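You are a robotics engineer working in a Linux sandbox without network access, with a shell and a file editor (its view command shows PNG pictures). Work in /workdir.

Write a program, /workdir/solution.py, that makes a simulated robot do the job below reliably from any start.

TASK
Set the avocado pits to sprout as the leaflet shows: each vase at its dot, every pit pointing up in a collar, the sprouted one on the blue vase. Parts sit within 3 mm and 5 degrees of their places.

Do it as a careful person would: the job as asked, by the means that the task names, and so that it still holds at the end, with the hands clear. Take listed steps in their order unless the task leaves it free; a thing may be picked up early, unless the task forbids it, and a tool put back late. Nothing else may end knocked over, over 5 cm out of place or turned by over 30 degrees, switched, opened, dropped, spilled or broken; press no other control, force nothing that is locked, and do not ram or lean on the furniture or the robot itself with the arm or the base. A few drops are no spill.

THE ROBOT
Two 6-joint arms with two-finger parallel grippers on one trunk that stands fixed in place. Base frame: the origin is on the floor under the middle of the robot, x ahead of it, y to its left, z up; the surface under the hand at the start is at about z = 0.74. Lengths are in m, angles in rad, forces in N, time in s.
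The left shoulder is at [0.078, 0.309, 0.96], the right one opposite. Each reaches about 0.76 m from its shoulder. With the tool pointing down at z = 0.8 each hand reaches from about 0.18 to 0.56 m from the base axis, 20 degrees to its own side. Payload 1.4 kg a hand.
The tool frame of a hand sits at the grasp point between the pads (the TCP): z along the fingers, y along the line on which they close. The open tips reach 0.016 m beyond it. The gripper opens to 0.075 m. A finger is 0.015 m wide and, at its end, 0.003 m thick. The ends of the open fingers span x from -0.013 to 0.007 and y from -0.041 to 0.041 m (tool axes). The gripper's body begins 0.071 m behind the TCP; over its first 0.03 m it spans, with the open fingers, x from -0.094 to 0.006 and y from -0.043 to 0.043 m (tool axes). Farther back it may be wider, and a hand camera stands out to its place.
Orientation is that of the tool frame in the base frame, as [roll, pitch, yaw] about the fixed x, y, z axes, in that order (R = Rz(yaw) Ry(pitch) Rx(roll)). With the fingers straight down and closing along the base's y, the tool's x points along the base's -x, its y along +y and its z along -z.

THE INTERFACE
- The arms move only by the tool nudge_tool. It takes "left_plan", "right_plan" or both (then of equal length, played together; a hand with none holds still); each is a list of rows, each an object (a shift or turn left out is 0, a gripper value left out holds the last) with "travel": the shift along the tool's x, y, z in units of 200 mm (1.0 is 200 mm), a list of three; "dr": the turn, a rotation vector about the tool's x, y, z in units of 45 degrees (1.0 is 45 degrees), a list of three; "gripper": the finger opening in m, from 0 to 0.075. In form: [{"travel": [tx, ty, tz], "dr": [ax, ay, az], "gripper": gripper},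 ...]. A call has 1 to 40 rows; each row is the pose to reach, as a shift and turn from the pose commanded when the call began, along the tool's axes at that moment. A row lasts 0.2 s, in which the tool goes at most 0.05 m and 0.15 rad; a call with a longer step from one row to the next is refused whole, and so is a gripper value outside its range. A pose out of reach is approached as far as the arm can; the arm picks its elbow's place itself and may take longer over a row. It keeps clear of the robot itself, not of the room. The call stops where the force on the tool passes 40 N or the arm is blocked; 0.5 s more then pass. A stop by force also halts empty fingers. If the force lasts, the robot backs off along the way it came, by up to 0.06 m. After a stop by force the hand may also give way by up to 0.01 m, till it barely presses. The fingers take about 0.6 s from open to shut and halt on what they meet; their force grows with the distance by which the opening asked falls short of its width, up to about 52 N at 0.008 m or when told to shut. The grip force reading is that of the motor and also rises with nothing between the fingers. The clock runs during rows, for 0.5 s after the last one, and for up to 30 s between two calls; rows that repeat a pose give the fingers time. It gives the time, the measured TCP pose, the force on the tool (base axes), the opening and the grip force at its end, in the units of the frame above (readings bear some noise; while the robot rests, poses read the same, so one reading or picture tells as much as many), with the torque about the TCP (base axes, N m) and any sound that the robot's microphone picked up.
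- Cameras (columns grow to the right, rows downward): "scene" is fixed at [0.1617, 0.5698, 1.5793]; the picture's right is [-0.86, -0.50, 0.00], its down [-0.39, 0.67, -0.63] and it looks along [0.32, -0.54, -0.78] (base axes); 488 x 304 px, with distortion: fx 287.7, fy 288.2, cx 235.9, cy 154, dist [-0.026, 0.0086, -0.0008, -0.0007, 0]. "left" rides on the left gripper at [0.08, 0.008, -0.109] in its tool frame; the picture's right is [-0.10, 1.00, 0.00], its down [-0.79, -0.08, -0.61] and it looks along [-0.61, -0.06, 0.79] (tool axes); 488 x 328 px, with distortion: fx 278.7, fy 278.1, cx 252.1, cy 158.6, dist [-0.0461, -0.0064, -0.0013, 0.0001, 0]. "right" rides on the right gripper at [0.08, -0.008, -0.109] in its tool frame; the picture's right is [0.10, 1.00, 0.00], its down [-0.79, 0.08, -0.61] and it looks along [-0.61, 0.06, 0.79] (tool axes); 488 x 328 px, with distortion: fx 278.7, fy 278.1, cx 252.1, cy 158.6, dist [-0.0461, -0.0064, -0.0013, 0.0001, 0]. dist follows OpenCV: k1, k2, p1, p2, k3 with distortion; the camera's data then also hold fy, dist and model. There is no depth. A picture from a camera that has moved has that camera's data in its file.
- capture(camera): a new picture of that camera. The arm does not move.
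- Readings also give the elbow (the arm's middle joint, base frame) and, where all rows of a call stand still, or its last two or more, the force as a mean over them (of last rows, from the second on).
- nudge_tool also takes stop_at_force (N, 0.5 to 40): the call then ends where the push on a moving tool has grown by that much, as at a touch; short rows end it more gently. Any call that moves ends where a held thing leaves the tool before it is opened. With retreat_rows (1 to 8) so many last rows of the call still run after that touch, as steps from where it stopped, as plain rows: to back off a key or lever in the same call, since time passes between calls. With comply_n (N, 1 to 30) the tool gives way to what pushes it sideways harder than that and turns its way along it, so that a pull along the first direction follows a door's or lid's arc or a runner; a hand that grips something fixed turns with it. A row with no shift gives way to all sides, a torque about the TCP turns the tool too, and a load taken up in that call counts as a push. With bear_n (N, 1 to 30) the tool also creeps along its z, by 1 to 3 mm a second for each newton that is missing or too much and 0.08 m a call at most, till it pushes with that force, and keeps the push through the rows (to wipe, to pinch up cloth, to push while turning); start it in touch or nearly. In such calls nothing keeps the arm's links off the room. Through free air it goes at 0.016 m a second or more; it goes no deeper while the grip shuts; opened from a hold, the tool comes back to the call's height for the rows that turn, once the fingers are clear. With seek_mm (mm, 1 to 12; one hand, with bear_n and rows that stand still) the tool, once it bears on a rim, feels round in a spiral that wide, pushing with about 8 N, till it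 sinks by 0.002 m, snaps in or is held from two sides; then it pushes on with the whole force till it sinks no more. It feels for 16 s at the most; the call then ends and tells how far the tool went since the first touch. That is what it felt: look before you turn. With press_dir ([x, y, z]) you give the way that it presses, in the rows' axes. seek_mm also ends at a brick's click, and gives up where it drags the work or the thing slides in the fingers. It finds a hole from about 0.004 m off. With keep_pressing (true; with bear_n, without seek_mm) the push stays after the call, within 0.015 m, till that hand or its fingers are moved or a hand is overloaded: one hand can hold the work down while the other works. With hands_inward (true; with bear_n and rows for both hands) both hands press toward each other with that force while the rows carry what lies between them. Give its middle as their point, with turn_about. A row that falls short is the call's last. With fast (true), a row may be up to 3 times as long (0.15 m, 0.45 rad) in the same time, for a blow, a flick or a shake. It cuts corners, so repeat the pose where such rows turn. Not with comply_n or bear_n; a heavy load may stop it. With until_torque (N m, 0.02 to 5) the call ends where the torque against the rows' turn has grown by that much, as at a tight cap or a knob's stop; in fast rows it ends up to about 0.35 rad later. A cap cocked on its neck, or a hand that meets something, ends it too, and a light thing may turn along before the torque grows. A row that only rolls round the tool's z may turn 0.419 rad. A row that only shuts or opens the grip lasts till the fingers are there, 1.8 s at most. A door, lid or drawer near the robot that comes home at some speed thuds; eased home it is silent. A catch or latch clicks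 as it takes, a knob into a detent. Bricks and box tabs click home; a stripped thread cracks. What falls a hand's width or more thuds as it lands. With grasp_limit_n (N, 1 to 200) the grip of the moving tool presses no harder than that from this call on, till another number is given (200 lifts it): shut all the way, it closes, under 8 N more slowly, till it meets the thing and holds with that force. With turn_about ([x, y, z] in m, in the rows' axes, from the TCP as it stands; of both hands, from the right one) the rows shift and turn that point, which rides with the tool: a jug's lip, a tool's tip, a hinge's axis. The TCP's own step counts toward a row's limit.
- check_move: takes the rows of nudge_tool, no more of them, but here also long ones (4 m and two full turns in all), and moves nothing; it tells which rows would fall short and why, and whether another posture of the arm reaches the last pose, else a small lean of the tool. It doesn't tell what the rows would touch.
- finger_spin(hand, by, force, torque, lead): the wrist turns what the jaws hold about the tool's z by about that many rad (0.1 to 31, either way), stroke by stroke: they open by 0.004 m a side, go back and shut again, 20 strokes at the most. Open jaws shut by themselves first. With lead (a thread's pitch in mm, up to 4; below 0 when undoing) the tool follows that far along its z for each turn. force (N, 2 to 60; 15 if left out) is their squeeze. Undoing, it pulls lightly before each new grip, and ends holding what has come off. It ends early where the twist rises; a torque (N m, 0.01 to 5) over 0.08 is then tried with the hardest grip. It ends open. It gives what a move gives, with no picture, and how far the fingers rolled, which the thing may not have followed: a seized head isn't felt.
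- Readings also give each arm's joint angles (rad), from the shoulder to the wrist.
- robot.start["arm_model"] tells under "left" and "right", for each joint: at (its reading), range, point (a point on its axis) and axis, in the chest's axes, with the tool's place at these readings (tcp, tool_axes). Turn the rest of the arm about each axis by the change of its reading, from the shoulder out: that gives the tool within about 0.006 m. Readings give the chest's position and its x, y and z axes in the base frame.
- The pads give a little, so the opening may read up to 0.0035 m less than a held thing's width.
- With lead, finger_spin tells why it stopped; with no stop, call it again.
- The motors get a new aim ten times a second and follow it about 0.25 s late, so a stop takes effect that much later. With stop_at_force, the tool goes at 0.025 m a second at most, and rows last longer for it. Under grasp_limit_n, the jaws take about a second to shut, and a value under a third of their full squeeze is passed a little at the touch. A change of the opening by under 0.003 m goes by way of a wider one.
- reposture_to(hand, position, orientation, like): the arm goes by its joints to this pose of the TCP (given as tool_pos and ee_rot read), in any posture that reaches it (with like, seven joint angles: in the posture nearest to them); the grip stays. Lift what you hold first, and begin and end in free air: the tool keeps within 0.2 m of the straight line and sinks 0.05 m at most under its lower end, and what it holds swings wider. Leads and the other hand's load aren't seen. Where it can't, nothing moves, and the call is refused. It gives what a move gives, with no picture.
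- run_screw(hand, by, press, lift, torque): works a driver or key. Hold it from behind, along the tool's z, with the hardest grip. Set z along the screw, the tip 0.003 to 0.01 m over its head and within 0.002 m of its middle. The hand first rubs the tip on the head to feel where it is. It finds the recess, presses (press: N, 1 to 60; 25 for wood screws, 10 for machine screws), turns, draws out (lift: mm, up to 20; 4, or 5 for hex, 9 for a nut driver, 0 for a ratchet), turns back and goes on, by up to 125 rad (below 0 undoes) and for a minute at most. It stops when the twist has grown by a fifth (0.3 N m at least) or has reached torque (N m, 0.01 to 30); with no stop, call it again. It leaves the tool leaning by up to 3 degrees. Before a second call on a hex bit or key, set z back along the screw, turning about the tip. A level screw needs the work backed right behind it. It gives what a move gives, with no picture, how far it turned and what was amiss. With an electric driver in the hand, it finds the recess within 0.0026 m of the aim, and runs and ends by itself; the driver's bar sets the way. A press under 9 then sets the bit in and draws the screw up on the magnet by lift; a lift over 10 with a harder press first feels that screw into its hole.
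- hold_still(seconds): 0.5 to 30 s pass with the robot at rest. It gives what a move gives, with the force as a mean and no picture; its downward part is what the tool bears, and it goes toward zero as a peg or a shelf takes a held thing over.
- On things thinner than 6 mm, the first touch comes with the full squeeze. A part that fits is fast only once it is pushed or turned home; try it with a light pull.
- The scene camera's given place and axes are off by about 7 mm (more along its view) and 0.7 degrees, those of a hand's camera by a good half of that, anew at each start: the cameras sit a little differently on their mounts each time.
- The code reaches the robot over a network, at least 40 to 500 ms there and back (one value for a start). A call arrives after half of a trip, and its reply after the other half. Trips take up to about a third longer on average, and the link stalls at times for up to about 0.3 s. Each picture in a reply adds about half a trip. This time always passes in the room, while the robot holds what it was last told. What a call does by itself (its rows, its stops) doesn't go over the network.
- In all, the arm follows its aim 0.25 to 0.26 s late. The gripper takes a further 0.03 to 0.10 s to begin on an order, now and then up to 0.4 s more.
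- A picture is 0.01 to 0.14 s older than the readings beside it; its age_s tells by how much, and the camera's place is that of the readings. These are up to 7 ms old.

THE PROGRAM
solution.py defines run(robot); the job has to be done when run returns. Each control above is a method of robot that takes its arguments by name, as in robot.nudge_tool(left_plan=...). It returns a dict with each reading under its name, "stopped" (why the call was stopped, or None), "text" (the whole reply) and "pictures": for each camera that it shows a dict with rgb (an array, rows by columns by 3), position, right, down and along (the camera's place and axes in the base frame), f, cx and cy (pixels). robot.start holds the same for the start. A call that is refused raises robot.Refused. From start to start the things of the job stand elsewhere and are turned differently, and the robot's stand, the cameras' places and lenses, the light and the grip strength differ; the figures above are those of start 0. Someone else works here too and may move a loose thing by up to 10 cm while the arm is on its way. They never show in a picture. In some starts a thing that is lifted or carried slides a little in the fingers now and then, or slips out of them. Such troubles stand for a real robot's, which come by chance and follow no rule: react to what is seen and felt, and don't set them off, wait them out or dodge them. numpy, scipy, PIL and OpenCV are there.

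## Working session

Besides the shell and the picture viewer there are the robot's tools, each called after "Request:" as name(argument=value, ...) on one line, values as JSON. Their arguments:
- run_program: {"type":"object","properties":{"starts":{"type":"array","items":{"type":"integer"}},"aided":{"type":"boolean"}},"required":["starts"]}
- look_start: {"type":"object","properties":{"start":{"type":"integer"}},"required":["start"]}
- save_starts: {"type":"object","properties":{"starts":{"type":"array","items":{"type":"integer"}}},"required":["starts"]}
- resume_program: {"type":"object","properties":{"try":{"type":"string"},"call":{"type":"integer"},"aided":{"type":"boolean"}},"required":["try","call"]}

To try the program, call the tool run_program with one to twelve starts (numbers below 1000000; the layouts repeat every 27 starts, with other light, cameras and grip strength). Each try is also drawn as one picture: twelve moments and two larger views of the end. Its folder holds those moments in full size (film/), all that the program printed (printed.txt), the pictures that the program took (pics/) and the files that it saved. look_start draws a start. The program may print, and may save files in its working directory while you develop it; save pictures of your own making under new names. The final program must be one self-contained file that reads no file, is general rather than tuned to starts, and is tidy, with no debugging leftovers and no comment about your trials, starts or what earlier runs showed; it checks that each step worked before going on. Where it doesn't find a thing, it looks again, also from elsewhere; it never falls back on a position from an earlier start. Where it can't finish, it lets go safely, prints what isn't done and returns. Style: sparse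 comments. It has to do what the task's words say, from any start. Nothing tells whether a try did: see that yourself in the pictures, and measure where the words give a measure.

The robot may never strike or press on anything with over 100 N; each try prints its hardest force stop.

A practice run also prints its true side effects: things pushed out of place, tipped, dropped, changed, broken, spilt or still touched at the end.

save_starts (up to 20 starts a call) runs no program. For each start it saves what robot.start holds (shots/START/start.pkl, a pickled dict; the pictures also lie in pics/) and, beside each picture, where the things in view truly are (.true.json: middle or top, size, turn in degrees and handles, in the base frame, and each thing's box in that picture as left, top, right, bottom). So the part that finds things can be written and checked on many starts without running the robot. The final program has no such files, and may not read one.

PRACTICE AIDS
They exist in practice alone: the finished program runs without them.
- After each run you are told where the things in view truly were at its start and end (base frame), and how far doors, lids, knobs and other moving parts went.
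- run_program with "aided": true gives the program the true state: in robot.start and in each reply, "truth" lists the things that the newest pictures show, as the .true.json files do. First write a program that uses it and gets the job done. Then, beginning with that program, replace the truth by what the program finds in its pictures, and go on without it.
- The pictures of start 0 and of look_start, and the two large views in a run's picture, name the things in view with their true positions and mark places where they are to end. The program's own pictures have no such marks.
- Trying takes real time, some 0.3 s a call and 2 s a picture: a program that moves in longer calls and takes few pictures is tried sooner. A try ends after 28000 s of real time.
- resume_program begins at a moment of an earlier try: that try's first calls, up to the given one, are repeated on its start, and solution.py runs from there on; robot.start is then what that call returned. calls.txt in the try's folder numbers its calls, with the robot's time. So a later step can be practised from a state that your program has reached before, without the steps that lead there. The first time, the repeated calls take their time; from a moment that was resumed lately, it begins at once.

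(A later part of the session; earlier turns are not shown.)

```bash
cd /workdir; cat src/scene.py src/plan.py
```

```text
from plan import *

VASES = ('orange', 'green', 'blue')
# How high a part's foot sits over the foot of what carries it.
ON_STAND, COLLAR_SINK, PIT_IN_COLLAR = 0.0065, 0.0100, 0.011
# The merits at which a fit counts as a likely, and as a sure, find.
LIKELY = {'vase': 0.35, 'collar': 0.42, 'pit': 0.55}
SURE = {'vase': 0.6, 'collar': 0.66, 'pit': 0.72}
TRUNK = [Box(pose(np.eye(3), centre), size) for centre, size in [
    ([0, 0, 0.43], [0.345, 0.54, 0.865]), ([-0.1, 0, 0.6], [0.22, 0.8, 1.2]),
    ([0.06, 0.3, 0.5], [0.15, 0.15, 1.02]), ([0.06, -0.3, 0.5], [0.15, 0.15, 1.02])]]


class Part:
    """body is None while the part's place is unknown. sound tells if it sits well at its seat; None until checked.

    gauged tells that its attitude is known better than a single view shows it.
    """

    def __init__(self, name):
        self.name, self.shape = name, SHAPES[name]
        self.body, self.last_place, self.merit, self.sound = None, None, 0.0, None
        self.gauged, self.checks = False, 0

    def lose(self):
        self.last_place = self.body.centre if self.body else self.last_place
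        self.body, self.sound, self.gauged = None, None, False


class Scene:
    """What is known of the table: the fixtures, and each part's body where it was last seen."""

    def __init__(self, board):
        self.board, self.block, self.leaflet, self.stands = board, None, None, []
        self.parts = [Part(name) for name in (*VASES, 'collar', 'collar', 'collar', 'pit', 'pit', 'sprout')]
        self.order = 0

    def things(self, *without):
        bodies = [part.body for part in self.parts if part not in without]
        return [thing for thing in (self.board, self.block, self.leaflet, *self.stands, *bodies)
                if thing and thing not in without]

    def zone(self, low, high):
        """A box by its bounds from the board's middle: to the left, toward the robot, and over the table."""
        low, high = np.array(low), np.array(high)
        return Box(self.board.T @ pose(np.eye(3), (low + high) / 2 - BOARD_SIZE[2] / 2 * UP), high - low)

    def obstacles(self, *without):
        """The things, and the surroundings that are not surveyed and so are given a wide berth."""
        beyond = [self.zone((0.56, -0.6, 0), (1.2, 0.3, 0.08)), self.zone((0.7, -0.6, 0), (1.2, 0.3, 0.3)),
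                  self.zone((-0.9, -0.6, 0), (-0.57, 0.4, 0.8)), *TRUNK]
        if self.leaflet is None:
            beyond += [self.zone((-0.6, -0.6, 0), (0.6, -0.17, 0.28)), self.zone((-0.6, -0.2, 0), (0.6, 0.27, 0.13))]
        return self.things(*without) + beyond

    def surroundings(self, *without):
        """The obstacles at a grasp. The fingertips may come closer to a seated collar than to anything else."""
        snug = [part.body for part in self.parts if part.sound and part.name == 'collar']
        return [solid.moved(pose(np.eye(3), -0.003 * UP)) if solid in snug else solid for solid in self.obstacles(*without)]

    def unknown(self):
        """The space that a lost part may be in."""
        return self.zone((-0.6, -0.3, 0), (0.6, 0.3, 0.12))

    def ground(self, P):
        """The points of the table, board or block straight under some points."""
        P = np.array(P, float)
        P[..., 2] = TABLE_Z
        for slab, top in ((self.board, BOARD_Z), (self.block, BLOCK_Z)):
            P[..., 2] = np.where(np.all(np.abs(slab.local(P)[..., :2]) < slab.size[:2] / 2, -1), top, P[..., 2])
        return P

    def levelled(self, body):
        """The body stood upright, or a vase laid flat, on what seems to carry it; None if it does not rest so."""
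        shape, levels = body.shape, self.ground(body.centre + 0.012 * circle(6)[0])[:, 2]
        if shape.kind == 'vase' and abs(body.axis[2]) < 0.06:
            axis = unit(body.axis * [1, 1, 0])
        elif body.tilt < (0.17 if shape.kind == 'vase' else 0.1):
            axis, levels = UP, [BOARD_Z + ON_STAND] if shape.kind == 'pit' else [*levels, BLOCK_Z - SOCKET_DEPTH]
        else:
            return None
        rest = min((resting(shape, axis, body.centre[:2], z) for z in levels), key=lambda b: abs(b.centre - body.centre)[2])
        return rest if abs(rest.centre - body.centre)[2] < 0.006 else None

    def upheld(self, body, others):
        """Whether a body touches things all round its middle, as it must to stay where it is."""
        P = apply(body.T, body.shape.skin)
        gaps = np.min([P[:, 2] - TABLE_Z, *[thing.distance(P) for thing in others]], 0)
        touches = P[gaps < (0.011 if body.shape.kind == 'pit' else 0.005)] - body.centre
        return len(touches) > 0 and (touches @ circle(12)[0].T).max(0).min() > -0.008

    def refit(self, body, views, sd, others):
        fit = judge(fit_solid(body, views, sd, others), views, others)
        fit.merit *= 1.0 if self.upheld(fit.solid, others) else 0.5
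        return fit

    def identify(self, shape, place, views, others):
        """The best fit of a shape near a point on the ground, in any attitude."""
        def polish(fit):
            nearest = best_views(fit.solid, views, others, 4)
            return self.refit(fit.solid, nearest, [0.08] * 3 + [0.002] * 3, others) if nearest else fit

        levels = set(self.ground(place + 0.015 * circle(6)[0])[:, 2] + ON_STAND * (shape.kind == 'pit'))
        guesses = [resting(shape, UP, place[:2], z) for z in levels]
        chosen = best_views(guesses[0], views, others, 3)
        if not chosen:
            return None
        fits = [polish(self.refit(guess, chosen, [0.04] * 3 + [0.007, 0.007, 0.004], others)) for guess in guesses]
        if max(fit.merit for fit in fits) < SURE[shape.kind]:
            tipped = [self.refit(resting(shape, axis, place[:2], place[2]), chosen, [0.18] * 3 + [0.008, 0.008, 0.004], others)
                      for axis in attitudes(shape)]
            fits += map(polish, sorted(tipped, key=lambda fit: -fit.support * (fit.fill > 0.1))[:4])
        return max(fits, key=lambda fit: fit.merit)

    def search_grid(self):
        return self.ground(apply(self.board.T, ground_grid((-0.57, 0.53), (-0.34, 0.36), 0.005, 0)))

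    def least_seen(self, views, tried):
        """The point most worth a look for the lost parts."""
        P = self.search_grid()[::6, ::6].reshape(-1, 3) + 0.015 * UP
        P = P[np.min([solid.distance(P) for solid in self.things() + TRUNK], 0) > 0.01]
        P = P[~self.leaflet.crossed(np.array([0.2, self.leaflet.centre[1], 1.2]), P)]
        places = [part.last_place for part in self.lost() if part.last_place is not None]
        worth = 0.05 + sum(np.exp(-np.sum((P - place)[:, :2] ** 2, 1) / 0.12 ** 2) for place in places) * np.ones(len(P))
        for view in views:
            eye = view.C[:3, 3]
            worth[view.shows(P, 20) & (np.linalg.norm(P - eye, axis=1) < 0.55) & in_sight(P, eye, self.things())] *= 0.3
        for place in tried:
            worth[np.linalg.norm(P - place, axis=1) < 0.07] *= 0.3
        return P[np.argmax(np.exp(-np.sum((P[:, None] - P) ** 2, 2) / 0.06 ** 2) @ worth)]

    def stopovers(self, part, clear_of=None, axes=None):
        """Poses at free, flat spots where a part may be put down to be taken anew."""
        shape = part.shape
        P = self.ground(apply(self.board.T, ground_grid((-0.45, 0.46), (-0.08, 0.23), 0.02, 0)).reshape(-1, 3))
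        ring = self.ground(P[:, None] + (shape.height / 2 + 0.015) * circle(12)[0])
        flat = np.all(ring[..., 2] == P[:, None, 2], 1) & (P[:, 2] < BLOCK_Z)
        room = np.min([thing.distance(P + 0.025 * UP) for thing in self.things(part, self.board)], 0)
        reach = np.min([np.linalg.norm((P - arm_base(hand))[:, :2], axis=1) for hand in HANDS], 0)
        worth = np.minimum(room, 0.13) - 0.5 * np.abs(reach - 0.38) - 0.1 * np.linalg.norm(P - part.body.centre, axis=1)
        free, spots = flat & (room > shape.height / 2 + 0.025), []
        if clear_of is not None:
            free &= np.linalg.norm(P - clear_of, axis=1) > 0.12
        while len(spots) < 3 and free.any():
            spots.append(P[np.argmax(np.where(free, worth, -np.inf))])
            free &= np.linalg.norm(P - spots[-1], axis=1) > 0.09
        lying = [rz(a) @ ry(np.pi / 2) @ UP for a in HEADINGS[::3]]
        axes = axes or {'vase': [UP, *lying], 'collar': [UP], 'pit': lying * int(part.body.tilt > 0.7)}[shape.kind]
        stands = [Body(shape, shifted(stand.T, ON_STAND * UP)) for stand in self.stands if shape.kind == 'pit']
        return ([body for body in stands if not self.clashes(body, part)] +
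                [resting(shape, axis, spot[:2], spot[2]) for spot in spots for axis in axes])

    def clashes(self, body, *without):
        P, things = apply(body.T, body.shape.skin), self.things(*without)
        return P[:, 2].min() < TABLE_Z - 0.005 or any(
            thing.distance(P).min() < -0.006 or np.median(thing.distance(P)) < 0.002 for thing in things)

    def lost(self):
        return [part for part in self.parts if part.body is None]

    def find_parts(self, views, ghosts=()):
        """Looks in some views for every lost part, passing over the places of known look-alikes."""
        grid = self.search_grid()
        for name in (*VASES, 'collar', 'pit'):
            lost = [part for part in self.lost() if part.shape.tint == name]
            if not lost:
                continue
            at_seats = [Body(SHAPES[name], seat) for seat in self.free_seats(name)]
            chosen = [(body, best_views(body, views, self.things(), 3)) for body in at_seats]
            found = [self.refit(body, seen, [0.05] * 3 + [0.003] * 3, self.things()) for body, seen in chosen if seen]
            found = [fit for fit in found if fit.merit > 0.8 * SURE[SHAPES[name].kind]]
            for place in colour_peaks(SHAPES[name], views, grid, self.leaflet, 8):
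                others = self.things() + [fit.solid for fit in found if fit.merit > SURE[SHAPES[name].kind]]
                if min(thing.distance(place + 0.022 * UP) for thing in others) < 0.008:
                    continue
                fit = self.identify(SHAPES[name], place, views, others)
                print('   ?', name, place, fit and (round(fit.support, 2), round(fit.fill, 2), round(fit.merit, 2), round(np.degrees(fit.solid.tilt)), self.clashes(fit.solid)))  #dbg
                if fit and fit.merit > LIKELY[fit.solid.shape.kind] and not self.clashes(fit.solid):
                    if all(np.linalg.norm(fit.solid.centre - ghost) > 0.03 for ghost in ghosts):
                        found.append(fit)
                if sum(fit.merit > SURE[fit.solid.shape.kind] for fit in found) >= len(lost):
                    break
            for fit in sorted(found, key=lambda fit: -fit.merit):
                leafy = name == 'pit' and leafiness(fit.solid, views) > 0.25
                if name == 'pit': print('   leaf', leafiness(fit.solid, views))  #dbg
                part = next((part for part in lost if part.body is None and (part.name == 'sprout') == leafy), None)
                if part and not self.clashes(fit.solid):
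                    part.body, part.merit = Body(part.shape, (self.levelled(fit.solid) or fit.solid).T), fit.merit

    def note_stands(self):
        for part in self.parts:
            body = part.body
            if body and body.shape.kind == 'pit' and body.tilt < 0.3 and abs(body.foot[2] - BOARD_Z - ON_STAND) < 0.005:
                spot = np.append(body.foot[:2], BOARD_Z)
                if all(np.linalg.norm(stand.foot - spot) > 0.03 for stand in self.stands):
                    self.stands.append(Body(STAND, pose(np.eye(3), spot)))

    def dots(self, views):
        """For each dot's place in sight on the block's near face, how much it has that dot's colour."""
        scores, span = [], np.arange(-4, 5, 2) / 1000
        for k, name in zip((1, 0, -1), VASES):
            P = apply(self.block.T, lattice(k * SOCKET_PITCH + span, [BLOCK_SIZE[1] / 2 + 0.001], span))
            seen = [view.sample(view.colour(name), view.project(P)).mean() for view in views
                    if unit(view.C[:3, 3] - P[12]) @ self.block.T[:3, 1] > 0.3 and view.shows(P).all() and
                    in_sight(P, view.C[:3, 3], self.things(self.block), 0.003).all()]
            scores += [np.median(seen)] if seen else []
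        return scores

    def carrier(self, name, level):
        return self.seated(name, level - 1).body if level else self.block

    def seat(self, name, level, under=None):
        """Where the vase of that name (level 0), its collar (1) or its pit (2) belongs, given what is under it."""
        under = under or self.carrier(name, level)
        if level == 0:
            return pose(np.eye(3), under.socket(self.order * (1 - VASES.index(name))))
        return pose(np.eye(3), under.foot + under.axis * (under.shape.height - COLLAR_SINK if level == 1 else PIT_IN_COLLAR))

    def candidates(self, name, level):
        wanted = (name, 'collar', 'sprout' if name == 'blue' else 'pit')[level]
        return [part for part in self.parts if part.name == wanted]

    def seated(self, name, level):
        """The part that is at that seat, be it askew."""
        if level and not self.seated(name, level - 1):
            return None
        seat = self.seat(name, level)[:3, 3]
        return next((part for part in self.candidates(name, level) if part.body and
                     np.linalg.norm(part.body.centre - seat - part.shape.height / 2 * UP) < 0.025), None)

    def stack(self, name):
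        return list(filter(None, (self.seated(name, level) for level in range(3))))

    def stack_of(self, part):
        return next((stack for stack in map(self.stack, VASES) if part in stack), [part])

    def free_seats(self, tint):
        """The empty seats that a part of this tint could be sitting in."""
        steps = [(name, len(self.stack(name))) for name in VASES if self.order]
        return [self.seat(name, level) for name, level in steps if (name, 'collar', 'pit', None)[level] == tint]

    def removal(self, part):
        carry = plan_removal(part.body, self.surroundings(part), self.stopovers(part, clear_of=part.body.centre))
        return carry and (part, carry)

    def next_carry(self, name, level):
        """The part to take next and its carry: toward that seat, or else out of the way of what belongs there."""
        there, goal = self.seated(name, level), Body(self.candidates(name, level)[0].shape, self.seat(name, level))
        parts = [there] if there else [part for part in self.candidates(name, level) if part.body and not part.sound]

        def toward_seat(*without):
            plans = [(part, plan_carry(part.body, goal, self.surroundings(part, *without), partial(self.stopovers, part)))
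                     for part in parts if not self.clashes(goal, part, *without)]
            return min([plan for plan in plans if plan[1]], key=lambda plan: plan[1].cost, default=None)

        def nearness(other):
            return min(np.linalg.norm(other.body.centre - body.centre) for body in [goal, *[part.body for part in parts]])

        if there and there is not self.stack(name)[-1]:
            return self.removal(self.stack(name)[-1])
        plan = toward_seat()
        if plan or not parts:
            return plan
        near = sorted([part for part in self.parts if part.body and not part.sound and part not in parts], key=nearness)[:3]
        for group in [[other] for other in near] + [near]:
            for other in group if toward_seat(*group) else []:
                plan = self.removal(other)
                if plan:
                    return plan
        return None

    def is_done(self, name, level):
        return bool(getattr(self.seated(name, level), 'sound', None))
from find import *

JOINT_MARGIN = np.array([0.1, 0.1, 0.32, 0.1, 0.1, 0.1])
SAFE_HEIGHT = TABLE_Z + 0.15


def lattice(xs, ys, zs):
    return np.stack(np.meshgrid(xs, ys, zs), -1).reshape(-1, 3)


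def finger_points():
    P = []
    for z in (0.016, 0.01, 0.003, -0.005, -0.013, -0.022, -0.033, -0.044, -0.055):
        back, thick = np.interp(z, FINGER_Z, FINGER_BACK), np.interp(z, FINGER_Z, FINGER_THICK)
        P.append(lattice(np.linspace(back, FINGER_FRONT, int((FINGER_FRONT - back) / 0.02) + 2), [0, thick], [z]))
    return np.vstack(P)


FINGER = finger_points()
PALM = np.vstack([lattice(np.linspace(-0.105, 0.006, 8), np.linspace(-0.05, 0.05, 7), [-0.055]),
                  lattice([-0.105, 0.006], np.linspace(-0.05, 0.05, 6), [-0.072, -0.09]),
                  lattice(np.linspace(-0.085, -0.015, 4), [-0.05, 0.05], [-0.072, -0.09])])
BULK = np.array([(-0.044, 0, -0.1, 0.033), (-0.044, 0, -0.13, 0.033), (-0.044, 0, -0.166, 0.04), (0, 0, -0.118, 0.012),
                 (0.02, 0, -0.118, 0.012), (0.04, 0, -0.118, 0.012), (0.06, 0.004, -0.118, 0.012), (0.085, 0.008, -0.118, 0.016)])


def clearance(hand, q, T, width, solids, held=None):
    """How far the arm, in each of a stack of postures with their tool poses, stays from the solids (0.06 at most)."""
    finger = FINGER + [0, width / 2, 0]
    fine = np.vstack([finger, finger * [1, -1, 1], PALM] + ([apply(held.T, held.shape.skin)] if held else []))
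    points = np.vstack([fine, BULK[:, :3] * [1, SIDE[hand], 1]])
    joints = chain(hand, q)[0]
    links = joints[:, 3:4] + np.array([0, 0.25, 0.5])[:, None] * (joints[:, 2:3] - joints[:, 3:4])
    P = np.concatenate([points @ T[:, :3, :3].transpose(0, 2, 1) + T[:, None, :3, 3], links], 1)
    radius = np.concatenate([np.zeros(len(fine)), BULK[:, 3], [0.04, 0.035, 0.035]])
    room = np.minimum(P[..., 2] - radius - TABLE_Z, 0.06)
    low, high = P.min(1) - 0.1, P.max(1) + 0.1
    for solid in solids:
        reach = np.abs(solid.T[:3, :3]) @ solid.size / 2 if isinstance(solid, Box) else solid.bound
        rows = np.flatnonzero(np.all((solid.centre + reach > low) & (solid.centre - reach < high), 1))
        i, j = np.nonzero(np.all(np.abs(P[rows] - solid.centre) < (reach + 0.06) + radius[:, None], 2))
        room[rows[i], j] = np.minimum(room[rows[i], j], solid.distance(P[rows[i], j]) - radius[j])
    return room


def reachable(hand, T, share=1.0, bend=LEAST_BEND + 0.04):
    q, room = postures(hand, T)
    return q, np.all(room > share * JOINT_MARGIN, -1) & (room[..., 2] > bend)


def strain(q):
    """How awkward postures are: near a joint's end, stretched out, or with the wrist turned far."""
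    room = np.minimum(q - Q_LOW, Q_HIGH - q) - JOINT_MARGIN
    ends = np.sum(ramp(room, 0.3, 0.0) ** 2 + ramp(room, 0.0, -0.05), -1)
    return ends + 3 * ramp(q[..., 2] - FORE_BEND, 0.8, 0.3) ** 2 + 0.25 * q[..., 4] ** 2 + 0.15 * q[..., 5] ** 2


def way_is_free(hand, way, width, solids, held, room):
    """Whether the arm keeps this room along the way; at either end and straight over it, the room that it has there."""
    def has_room(q):
        T = fk(hand, q)
        have, need = clearance(hand, q, T, width, solids, held), np.full((len(q), 1), room)
        for end in (0, -1):
            close = np.linalg.norm(T[:, :2, :] - T[end, :2, :], axis=1) @ [0.1, 0, 0.1, 1] < 0.02
            need = np.where(close[:, None], np.minimum(need, have[end] - 0.002), need)
        return np.all(have > need)

    q = np.vstack([np.linspace(a, b, int(way_length(hand, [a, b]) / 0.012) + 2) for a, b in zip(way[:-1], way[1:])])
    return has_room(np.vstack([q[::4], q[-1]])) and has_room(q)


def way_length(hand, way):
    steps = np.diff(fk(hand, np.array(way))[:, :3, 3], axis=0)
    return np.linalg.norm(steps, axis=1).sum() + 0.05 * np.abs(np.diff(way, axis=0)).sum()


def route(hand, start, goal, width, solids, held=None):
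    """Tool poses on a free way to the goal, or None. A load is carried low; an empty hand keeps above the parts."""
    def lifted(T):
        q, ok = reachable(hand, shifted(T, np.array([0, 0.03, 0.06, 0.09, 0.12, 0.16, 0.22])[:, None] * UP), 0.5, 0.45)
        return [q[0], *q[1:][ok[1:]]]

    def cost(way):
        P = fk(hand, way[1:-1])[:, :3, 3]
        skimming = np.maximum(SAFE_HEIGHT - P[:, 2], 0).sum() * ramp(np.linalg.norm(P[-1] - P[0]), 0.03, 0.1)
        return way_length(hand, way) + (0 if held else 3 * skimming)

    def direct():
        return [np.array([ups[0], up, down, downs[0]]) for up in ups for down in downs]

    def detours():
        high = pose(tool_axes(RNG.uniform(-0.8, 0.8, 150), RNG.uniform(0, 1, 150)),
                    RNG.uniform([0.28, -0.3, 0.92], [0.55, 0.4, 1.12], (150, 3)))
        q, ok = reachable(hand, high)
        return [np.array([ups[0], RNG.choice(ups), via, RNG.choice(downs), downs[0]]) for via in q[ok]]

    ups, downs = lifted(start), lifted(goal)
    for room, ways in [(0.028, direct), (0.018, direct), (0.02, detours), (0.01, direct), (0.01, detours), (0.004, direct)]:
        for way in sorted(ways(), key=cost):
            if way_is_free(hand, way, width, solids, held, room):
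                print('    route', room, len(way)) if room < 0.02 or len(way) > 4 else 0  #dbg
                return [fk(hand, b) for a, b in zip(way[:-1], way[1:]) if np.abs(b - a).max() > 1e-6]
    return None


def vantage(hand, target, wish, width, solids, screens=()):
    """A free tool pose from which the hand's camera sees a point, near the wished azimuth, elevation, distance, roll."""
    spread = np.linspace(0, 1.5, 500)[:, None] * RNG.standard_normal((500, 4))
    azimuth, elevation, distance, roll = (np.asarray(wish) + spread * [0.5, 0.3, 0.05, 0.5]).T
    sight = rz(azimuth) @ ry(elevation) @ [1.0, 0, 0]
    R = rot(sight * roll[:, None]) @ tool_axes(azimuth, np.pi / 2 - elevation - 0.42)
    eye = target - sight * distance[:, None]
    T = pose(R, eye - R @ nominal_mount(hand)[:3, 3])
    q, ok = reachable(hand, T)
    ok &= (distance > 0.15) & (elevation > 0.1)
    ok[ok] = clearance(hand, q[ok], T[ok], width, solids).min(1) > 0.025
    around = target + 0.02 * np.vstack([np.eye(3), -np.eye(3)[:2]])
    for k in np.argsort(np.sum(spread ** 2, 1) + 0.3 * strain(q)):
        if ok[k] and in_sight(around, eye[k], screens).all():
            return T[k]
    return None


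class Grip:
    """How a kind of part is held. ways are (height over its foot, x and z of the pads' point), the best first."""

    def __init__(self, ways, opening, release, force):
        self.ways, self.opening, self.release, self.force = ways, opening, release, force


def grip_for(shape):
    if shape.kind == 'vase':
        return Grip([(shape.height - 0.032, 0.002, 0.008), (0.018, 0.002, 0.008), (0.009, 0.004, 0.011)], 0.062, 0.058, 35)
    if shape.kind == 'collar':
        return Grip([(0.021, 0.003, 0.009)], 0.072, 0.066, 20)
    return Grip([(0.0205, 0.005, 0.013)], 0.05, 0.044, 15)


LEANS = np.radians(np.arange(-150, 151, 5.0))
HEADINGS = np.radians(np.arange(0, 360, 10.0))
LIFT = 0.045


def grasp_costs(hand, T, width, solids, margin=1.0):
    """What speaks against each of a stack of tool poses at a part; infinite where it is out of reach or too tight."""
    q, ok = reachable(hand, T, margin)
    ok &= (T[:, 2, 2] < -0.15 * margin) & (np.abs(T[:, 2, 1]) < 0.8)
    ok &= reachable(hand, shifted(T, margin * LIFT * UP), 0.9 * margin)[1]
    k, costs = np.flatnonzero(ok), np.full(len(T), np.inf)
    if len(k):
        room = clearance(hand, q[k], T[k], width, solids)
        tips, rest = room[:, :2 * len(FINGER)].min(1), room[:, 2 * len(FINGER):].min(1)
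        squeeze = 2 * ramp(tips, 0.006, 0.002) + 3 * ramp(rest, 0.022, 0.006) ** 2 + 8 * ramp(rest, 0.006, 0.001)
        costs[k] = np.where((tips > 0.0015) & (rest > 0.001), strain(q[k]) + squeeze + 3 * T[k, 2, 1] ** 2, np.inf)
    return costs


def holds(body, solids, placing=False, fine=False):
    """The best way for each hand to hold a body at each height and lean, as {(hand, height, lean): (cost, tool pose)}."""
    grip, found = grip_for(body.shape), {}
    heading, lean = np.meshgrid(HEADINGS, LEANS)
    if fine:
        heading, lean = np.concatenate([(heading + a, lean + b) for a in (0, 0.087) for b in (-0.03, 0, 0.03)], axis=2)
    # At a steep lean the camera is too low to see into a vase's mouth or a collar.
    blind = 1.5 * (lean - 0.7) ** 2 + 12 * ramp(lean, 0.8, 1.25) * (body.shape.kind != 'vase')
    for rank, (height, x, z) in enumerate(grip.ways):
        T = body.T @ pose(tool_axes(heading, lean), height * UP) @ pose(np.eye(3), [-x, 0, -z])
        for hand in HANDS:
            costs = grasp_costs(hand, T.reshape(-1, 4, 4), grip.release if placing else grip.opening, [body, *solids])
            costs = costs.reshape(lean.shape) + placing * blind + rank * (1 + 3 * (body.tilt < 0.5))
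            found.update({(hand, height, i): (costs[i, j], T[i, j]) for i, j in enumerate(costs.argmin(1))
                          if costs[i, j] < np.inf})
    return found


def set_down(hand, held, goal, solids):
    """The cost and the pose of the best way to put a held body at a goal."""
    T = goal.T @ pose(rz(np.radians(np.arange(0, 360, 3.0))), np.zeros(3)) @ inv(held.T)
    costs = grasp_costs(hand, T, grip_for(held.shape).release, solids, 0.6)
    return costs.min(), T[costs.argmin()]


def aligned(held, goal, like):
    """The tool pose nearest to another that puts a held body at a goal."""
    M = goal.T[:3, :3].T @ like[:3, :3] @ held.T[:3, :3]
    return goal.T @ pose(rz(np.arctan2(M[1, 0] - M[0, 1], M[0, 0] + M[1, 1])), np.zeros(3)) @ inv(held.T)


def stand_off(hand, T, width, solids):
    """A pose to look from, with a free straight way from there to T."""
    tightest = min(clearance(hand, postures(hand, T[None])[0], T[None], width, solids).min(), 0.005) - 0.001
    for back, up in [(0.06, 0.015), (0.045, 0.03), (0.03, 0.045), (0.015, 0.06), (0.0, 0.075), (0.0, LIFT)]:
        away = shifted(T, up * UP - back * T[:3, 2])
        way = between(T, away, 12)
        q, ok = reachable(hand, way, 0.5)
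        if ok.all() and clearance(hand, q, way, width, solids).min() > tightest:
            break
    return away


class Carry:
    """One pick and place: the height at which the part is held, the tool's pose at the pick, and where the part lands."""

    def __init__(self, hand, height, pick, landing, cost):
        self.hand, self.height, self.pick, self.landing, self.cost = hand, height, pick, landing, cost


def cheapest(carries):
    return min([carry for carry in carries if carry and carry.cost < np.inf], key=lambda carry: carry.cost, default=None)


def best_carry(here, there, landing):
    keys = [key for key in here if key in there]
    if not keys:
        return None
    key = min(keys, key=lambda key: here[key][0] + there[key][0])
    return Carry(*key[:2], here[key][1], landing, here[key][0] + there[key][0])


def plan_carry(body, goal, solids, stopovers):
    """The first carry of the cheapest chain that takes a body to its goal, by way of stopovers if need be."""
    here, there = holds(body, solids, fine=body.tilt > 0.3), holds(goal, solids, placing=True)
    direct = best_carry(here, there, goal)
    if (direct and direct.cost < 5) or not here or not there:
        return direct
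    stops = [(stop, holds(stop, solids)) for stop in stopovers()]
    onward = [getattr(best_carry(options, there, goal), 'cost', np.inf) for _, options in stops]
    once = [(options, cost) for (_, options), cost in zip(stops, onward) if cost < np.inf]
    chains = [direct]
    for (stop, options), rest in zip(stops, onward):
        first = best_carry(here, options, stop)
        if first:
            twice = [cost + 4 + getattr(best_carry(options, last, None), 'cost', np.inf) for last, cost in once]
            first.cost += 4 + min([rest, *twice])
            chains.append(first)
    return cheapest(chains)


def plan_removal(body, solids, stopovers):
    here = holds(body, solids, fine=body.tilt > 0.3)
    return cheapest([best_carry(here, holds(stop, solids), stop) for stop in stopovers] if here else [])
```

```bash
cd /workdir; python build.py && wc -l solution.py && python -c "import solution" && grep -n "print(" solution.py; cat src/dev.py
```

```text
2063 solution.py
2061:            print('Stopped:', trouble)
2063:    print('Not in place: ' + ', '.join(left) if left else 'All three pits are set to sprout.')
import pickle,sys,time
from job import *
np.set_printoptions(precision=2,suppress=True,linewidth=200)
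class Rec:
    def __init__(s,r): s.r=r; s.start=r.start; s.Refused=r.Refused; s.truth=r.start.get('truth'); s.n=0; s.clock=0; s.limit=1700
    def capture(s,**k):
        x=s.r.capture(**k); s.truth=x.get('truth'); s.n+=1; return x
    def nudge_tool(s,**k):
        assert s.clock<s.limit,'time'
        x=s.r.nudge_tool(**k); s.clock=x['clock']; return x
    def things(s):
        j=s.job
        return j.scene and [(type(t).__name__,[n for n in SHAPES if SHAPES[n] is getattr(t,'shape',0)],(j.load.body.moved(j.load.arm.tool) if j.load and t is j.load.part.body else t).T) for t in j.scene.things()]
    def __getattr__(s,n): return getattr(s.r,n)
LOG=[]
def draw(fit,view,k=2):
    im=cv2.resize(np.clip(255*(view.pic['rgb']/255)**.7,0,255).astype(np.uint8),None,fx=k,fy=k,interpolation=cv2.INTER_CUBIC); n=0
    for e in getattr(fit,'edges',[]):
        for u in e.uv:
            if e.view is view: cv2.circle(im,(int((u[0]+.5)*k),int((u[1]+.5)*k)),1,(0,255,0) if fit.agree[n]>.5 else (255,0,255),-1)
            n+=1
    return im
def log(self,tag,fit,views):
    print('[%d]'%len(LOG),end='')
    for v in views:
        im=np.ascontiguousarray(draw(fit,v)[::-1,::-1]); cv2.putText(im,'%d %s'%(len(LOG),tag),(5,25),0,.9,(255,0,255),2); cv2.imwrite('fit%03d.jpg'%len(LOG),im[...,::-1],[cv2.IMWRITE_JPEG_QUALITY,85])
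        LOG.append(dict(tag=tag,pic=v.pic,C=v.C,width=v.width,hand=v.hand,slate=v.slate,mount=self.arms[v.hand].mount,T=fit.solid.T,truth=self.robot.truth,
                        things=[(type(t).__name__,[n for n in SHAPES if SHAPES[n] is getattr(t,'shape',0)],t.T) for t in self.scene.things()]))
Watch.log=log
WORD=dict(orange='orange',green='green',blue='blue',collar='collar',pit='plain',sprout='sprouted')
def true(job,part):
    near=job.load.body.moved(job.load.arm.tool).centre if job.load else part.body.centre
    L=sorted([t for t in job.robot.truth or [] if 'centre' in t and any(w in t['name'] for w in ('vase','collar','pit')) and 'block' not in t['name']],key=lambda t:np.linalg.norm(np.array(t['centre'])-near))
    return [(t['name'].split()[0],t['centre'],t.get('tilt')) for t in L[:2]]
Watch.true=true
class Tee:
    def __init__(s): s.f=open('full.txt','w')
    def write(s,t): s.f.write(t); s.f.flush()
    def flush(s): pass
def dev_run(robot,body):
    out=sys.stdout; sys.stdout=Tee(); job=Job(Rec(robot)); job.robot.job=job; t=time.process_time()
    try: body(job)
    except Exception:
        import traceback; traceback.print_exc(file=sys.stdout)
    finally:
        sys.stdout=out; pickle.dump((LOG,Arm.shots,getattr(job,'calibration',0)),open('log.pkl','wb')); pickle.dump(Arm.trace,open('trace.pkl','wb')); pickle.dump(job.scene,open('scene.pkl','wb'))
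        L=open('full.txt').read().split('\n'); print('cpu %.0f pics %d'%(time.process_time()-t,job.robot.n),'done',job.scene and ''.join(str(int(job.scene.is_done(*s))) for s in STEPS),'trouble',sum('TROUBLE' in l for l in L),L[-2][:60])
def restore(job,run):
    L,shots,cal=pickle.load(open(f'/workdir/runs/{run}/log.pkl','rb')); sc=job.scene=pickle.load(open(f'/workdir/runs/{run}/scene.pkl','rb')); job.calibration=cal
    for h,a in job.arms.items():
        a.errors,a.mount=cal.errors(h),cal.mounts[h]; a.slate=[l['slate'] for l in L if l['hand']==h][-1]
    for i,p in enumerate(sc.parts):
        q=sc.parts[i]=Part(p.name); q.sound,q.merit=p.sound,p.merit; q.body=p.body and Body(q.shape,p.body.T)
```

Request:
run_program(starts=[1,2,4,7])

```text
start 1: the program ran to its end; ended at 743 s after 498 calls; force stops 0; side effects: none; picture: runs/027_start1/film.png
truly, at the start (base frame, m): stone vase block middle [0.539, 0.061, 0.767], turned -91.0 degrees; orange sprouting vase middle [0.549, 0.345, 0.787], turned -116.0 degrees; white pit collar middle [0.383, 0.157, 0.765], turned -3.0 degrees; plain avocado pit middle [0.426, -0.148, 0.781], turned -91.0 degrees; green sprouting vase middle [0.378, 0.271, 0.797], turned -34.0 degrees; white pit collar middle [0.446, 0.038, 0.765], turned -120.0 degrees; plain avocado pit middle [0.505, -0.214, 0.781], turned -91.0 degrees; blue sprouting vase middle [0.636, 0.34, 0.807], turned 8.0 degrees; white pit collar middle [0.34, -0.048, 0.754], turned 128.0 degrees; sprouted avocado pit middle [0.587, -0.15, 0.801], turned -91.0 degrees; short slate board middle [0.509, 0.061, 0.751], turned -91.0 degrees
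truly, at the end (base frame, m): stone vase block middle [0.539, 0.061, 0.767], turned -91.0 degrees; orange sprouting vase middle [0.541, 0.155, 0.799], turned -134.0 degrees; white pit collar middle [0.542, 0.154, 0.837], turned -1.0 degrees; plain avocado pit middle [0.542, 0.154, 0.858], turned -56.0 degrees; green sprouting vase middle [0.54, 0.06, 0.809], turned -59.0 degrees; white pit collar middle [0.542, 0.06, 0.857], turned -122.0 degrees; plain avocado pit middle [0.542, 0.06, 0.878], turned -66.0 degrees; blue sprouting vase middle [0.537, -0.034, 0.819], turned -61.0 degrees; white pit collar middle [0.538, -0.033, 0.877], turned 158.0 degrees; sprouted avocado pit middle [0.538, -0.034, 0.919], turned -83.0 degrees
All three pits are set to sprout.

start 2: the program ran to its end; ended at 778 s after 507 calls; force stops 0; side effects: none; picture: runs/027_start2/film.png
truly, at the start (base frame, m): stone vase block middle [0.557, 0.124, 0.767], turned 97.0 degrees; orange sprouting vase middle [0.496, 0.314, 0.787], turned 180.0 degrees; white pit collar middle [0.352, 0.095, 0.754], turned -40.0 degrees; plain avocado pit middle [0.438, -0.17, 0.781], turned -90.0 degrees; green sprouting vase middle [0.391, 0.24, 0.797], turned 26.0 degrees; white pit collar middle [0.448, 0.047, 0.765], turned 30.0 degrees; plain avocado pit middle [0.517, -0.235, 0.781], turned -90.0 degrees; blue sprouting vase middle [0.609, 0.363, 0.807], turned 170.0 degrees; white pit collar middle [0.335, -0.013, 0.753], turned 105.0 degrees; sprouted avocado pit middle [0.598, -0.17, 0.801], turned -90.0 degrees; short slate board middle [0.518, 0.04, 0.751], turned -90.0 degrees
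truly, at the end (base frame, m): stone vase block middle [0.557, 0.124, 0.767], turned 97.0 degrees; orange sprouting vase middle [0.57, 0.029, 0.799], turned 152.0 degrees; white pit collar middle [0.547, 0.217, 0.877], turned -49.0 degrees; plain avocado pit middle [0.571, 0.029, 0.858], turned -70.0 degrees; green sprouting vase middle [0.557, 0.125, 0.809], turned 16.0 degrees; white pit collar middle [0.571, 0.029, 0.837], turned 33.0 degrees; plain avocado pit middle [0.559, 0.124, 0.878], turned -62.0 degrees; blue sprouting vase middle [0.546, 0.218, 0.819], turned 114.0 degrees; white pit collar middle [0.559, 0.124, 0.857], turned 115.0 degrees; sprouted avocado pit middle [0.548, 0.216, 0.919], turned -118.0 degrees
truly, parts that move: brown carton right wall turns from 90 (shut) to 0 (open) degrees: 2 at the start, 2 to 2 on the way, 2 at the end
All three pits are set to sprout.

start 4: the program ran to its end; ended at 854 s after 415 calls; force stops 0; side effects: none; picture: runs/027_start4/film.png
truly, at the start (base frame, m): stone vase block middle [0.62, 0.035, 0.767], turned -86.0 degrees; orange sprouting vase middle [0.505, 0.344, 0.787], turned 65.0 degrees; white pit collar middle [0.438, 0.126, 0.765], turned -102.0 degrees; plain avocado pit middle [0.445, -0.16, 0.781], turned -90.0 degrees; green sprouting vase middle [0.336, 0.211, 0.785], turned 151.0 degrees; white pit collar middle [0.379, 0.013, 0.765], turned 20.0 degrees; plain avocado pit middle [0.525, -0.225, 0.781], turned -90.0 degrees; blue sprouting vase middle [0.6, 0.281, 0.807], turned 94.0 degrees; white pit collar middle [0.471, -0.085, 0.765], turned -132.0 degrees; sprouted avocado pit middle [0.606, -0.16, 0.801], turned -90.0 degrees; red tape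 gun middle [0.374, 0.719, 0.769], turned 10.0 degrees
truly, at the end (base frame, m): stone vase block middle [0.62, 0.035, 0.767], turned -86.0 degrees; orange sprouting vase middle [0.615, 0.13, 0.799], turned 37.0 degrees; white pit collar middle [0.628, -0.06, 0.877], turned -131.0 degrees; plain avocado pit middle [0.616, 0.129, 0.858], turned -58.0 degrees; green sprouting vase middle [0.621, 0.035, 0.809], turned 121.0 degrees; white pit collar middle [0.616, 0.129, 0.837], turned 41.0 degrees; plain avocado pit middle [0.62, 0.036, 0.878], turned -71.0 degrees; blue sprouting vase middle [0.627, -0.06, 0.819], turned 64.0 degrees; white pit collar middle [0.62, 0.036, 0.857], turned -116.0 degrees; sprouted avocado pit middle [0.628, -0.06, 0.919], turned -77.0 degrees; red tape gun middle [0.374, 0.719, 0.769], turned 10.0 degrees
All three pits are set to sprout.

start 7: the program ran to its end; ended at 673 s after 410 calls; force stops 0; side effects: none; picture: runs/027_start7/film.png
truly, at the start (base frame, m): stone vase block middle [0.546, 0.033, 0.767], turned 88.0 degrees; orange sprouting vase middle [0.51, 0.293, 0.787], turned 127.0 degrees; white pit collar middle [0.378, 0.118, 0.765], turned -38.0 degrees; plain avocado pit middle [0.445, -0.21, 0.781], turned -90.0 degrees; green sprouting vase middle [0.423, 0.226, 0.797], turned -46.0 degrees; white pit collar middle [0.38, 0.028, 0.765], turned 58.0 degrees; plain avocado pit middle [0.525, -0.275, 0.781], turned -90.0 degrees; blue sprouting vase middle [0.647, 0.409, 0.763], turned 179.0 degrees; white pit collar middle [0.335, -0.071, 0.753], turned -168.0 degrees; sprouted avocado pit middle [0.606, -0.21, 0.801], turned -90.0 degrees; short slate board middle [0.525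, 0.0, 0.751], turned -90.0 degrees
truly, at the end (base frame, m): stone vase block middle [0.546, 0.033, 0.767], turned 88.0 degrees; orange sprouting vase middle [0.542, -0.063, 0.799], turned 81.0 degrees; white pit collar middle [0.55, 0.126, 0.877], turned -26.0 degrees; plain avocado pit middle [0.548, 0.032, 0.878], turned -67.0 degrees; green sprouting vase middle [0.547, 0.032, 0.809], turned -63.0 degrees; white pit collar middle [0.548, 0.032, 0.857], turned 74.0 degrees; plain avocado pit middle [0.544, -0.062, 0.858], turned -64.0 degrees; blue sprouting vase middle [0.549, 0.127, 0.819], turned 148.0 degrees; white pit collar middle [0.544, -0.062, 0.837], turned 180.0 degrees; sprouted avocado pit middle [0.55, 0.127, 0.919], turned -59.0 degrees
All three pits are set to sprout.
```

```bash
cd /workdir; cp solution.py fallback1.py; ls runs/027_start1 runs/027_start1/film; ls runs/027_start1/pics | head -5; cat runs/027_start1/printed.txt; head -5 runs/027_start1/calls.txt | cut -c1-300
```

```text
runs/027_start1:
calls.txt
film
film.png
pics
printed.txt
solution.py

runs/027_start1/film:
00_0s.png
01_25s.png
02_74s.png
03_102s.png
04_134s.png
05_169s.png
06_241s.png
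07_297s.png
08_368s.png
09_456s.png
10_640s.png
11_743s.png
000_left.json
000_left.png
000_right.json
000_right.png
000_scene.json
All three pits are set to sprout.
1 4.0 s nudge_tool
2 6.7 s nudge_tool
3 9.3 s nudge_tool
4 9.5 s capture
5 11.2 s nudge_tool
```

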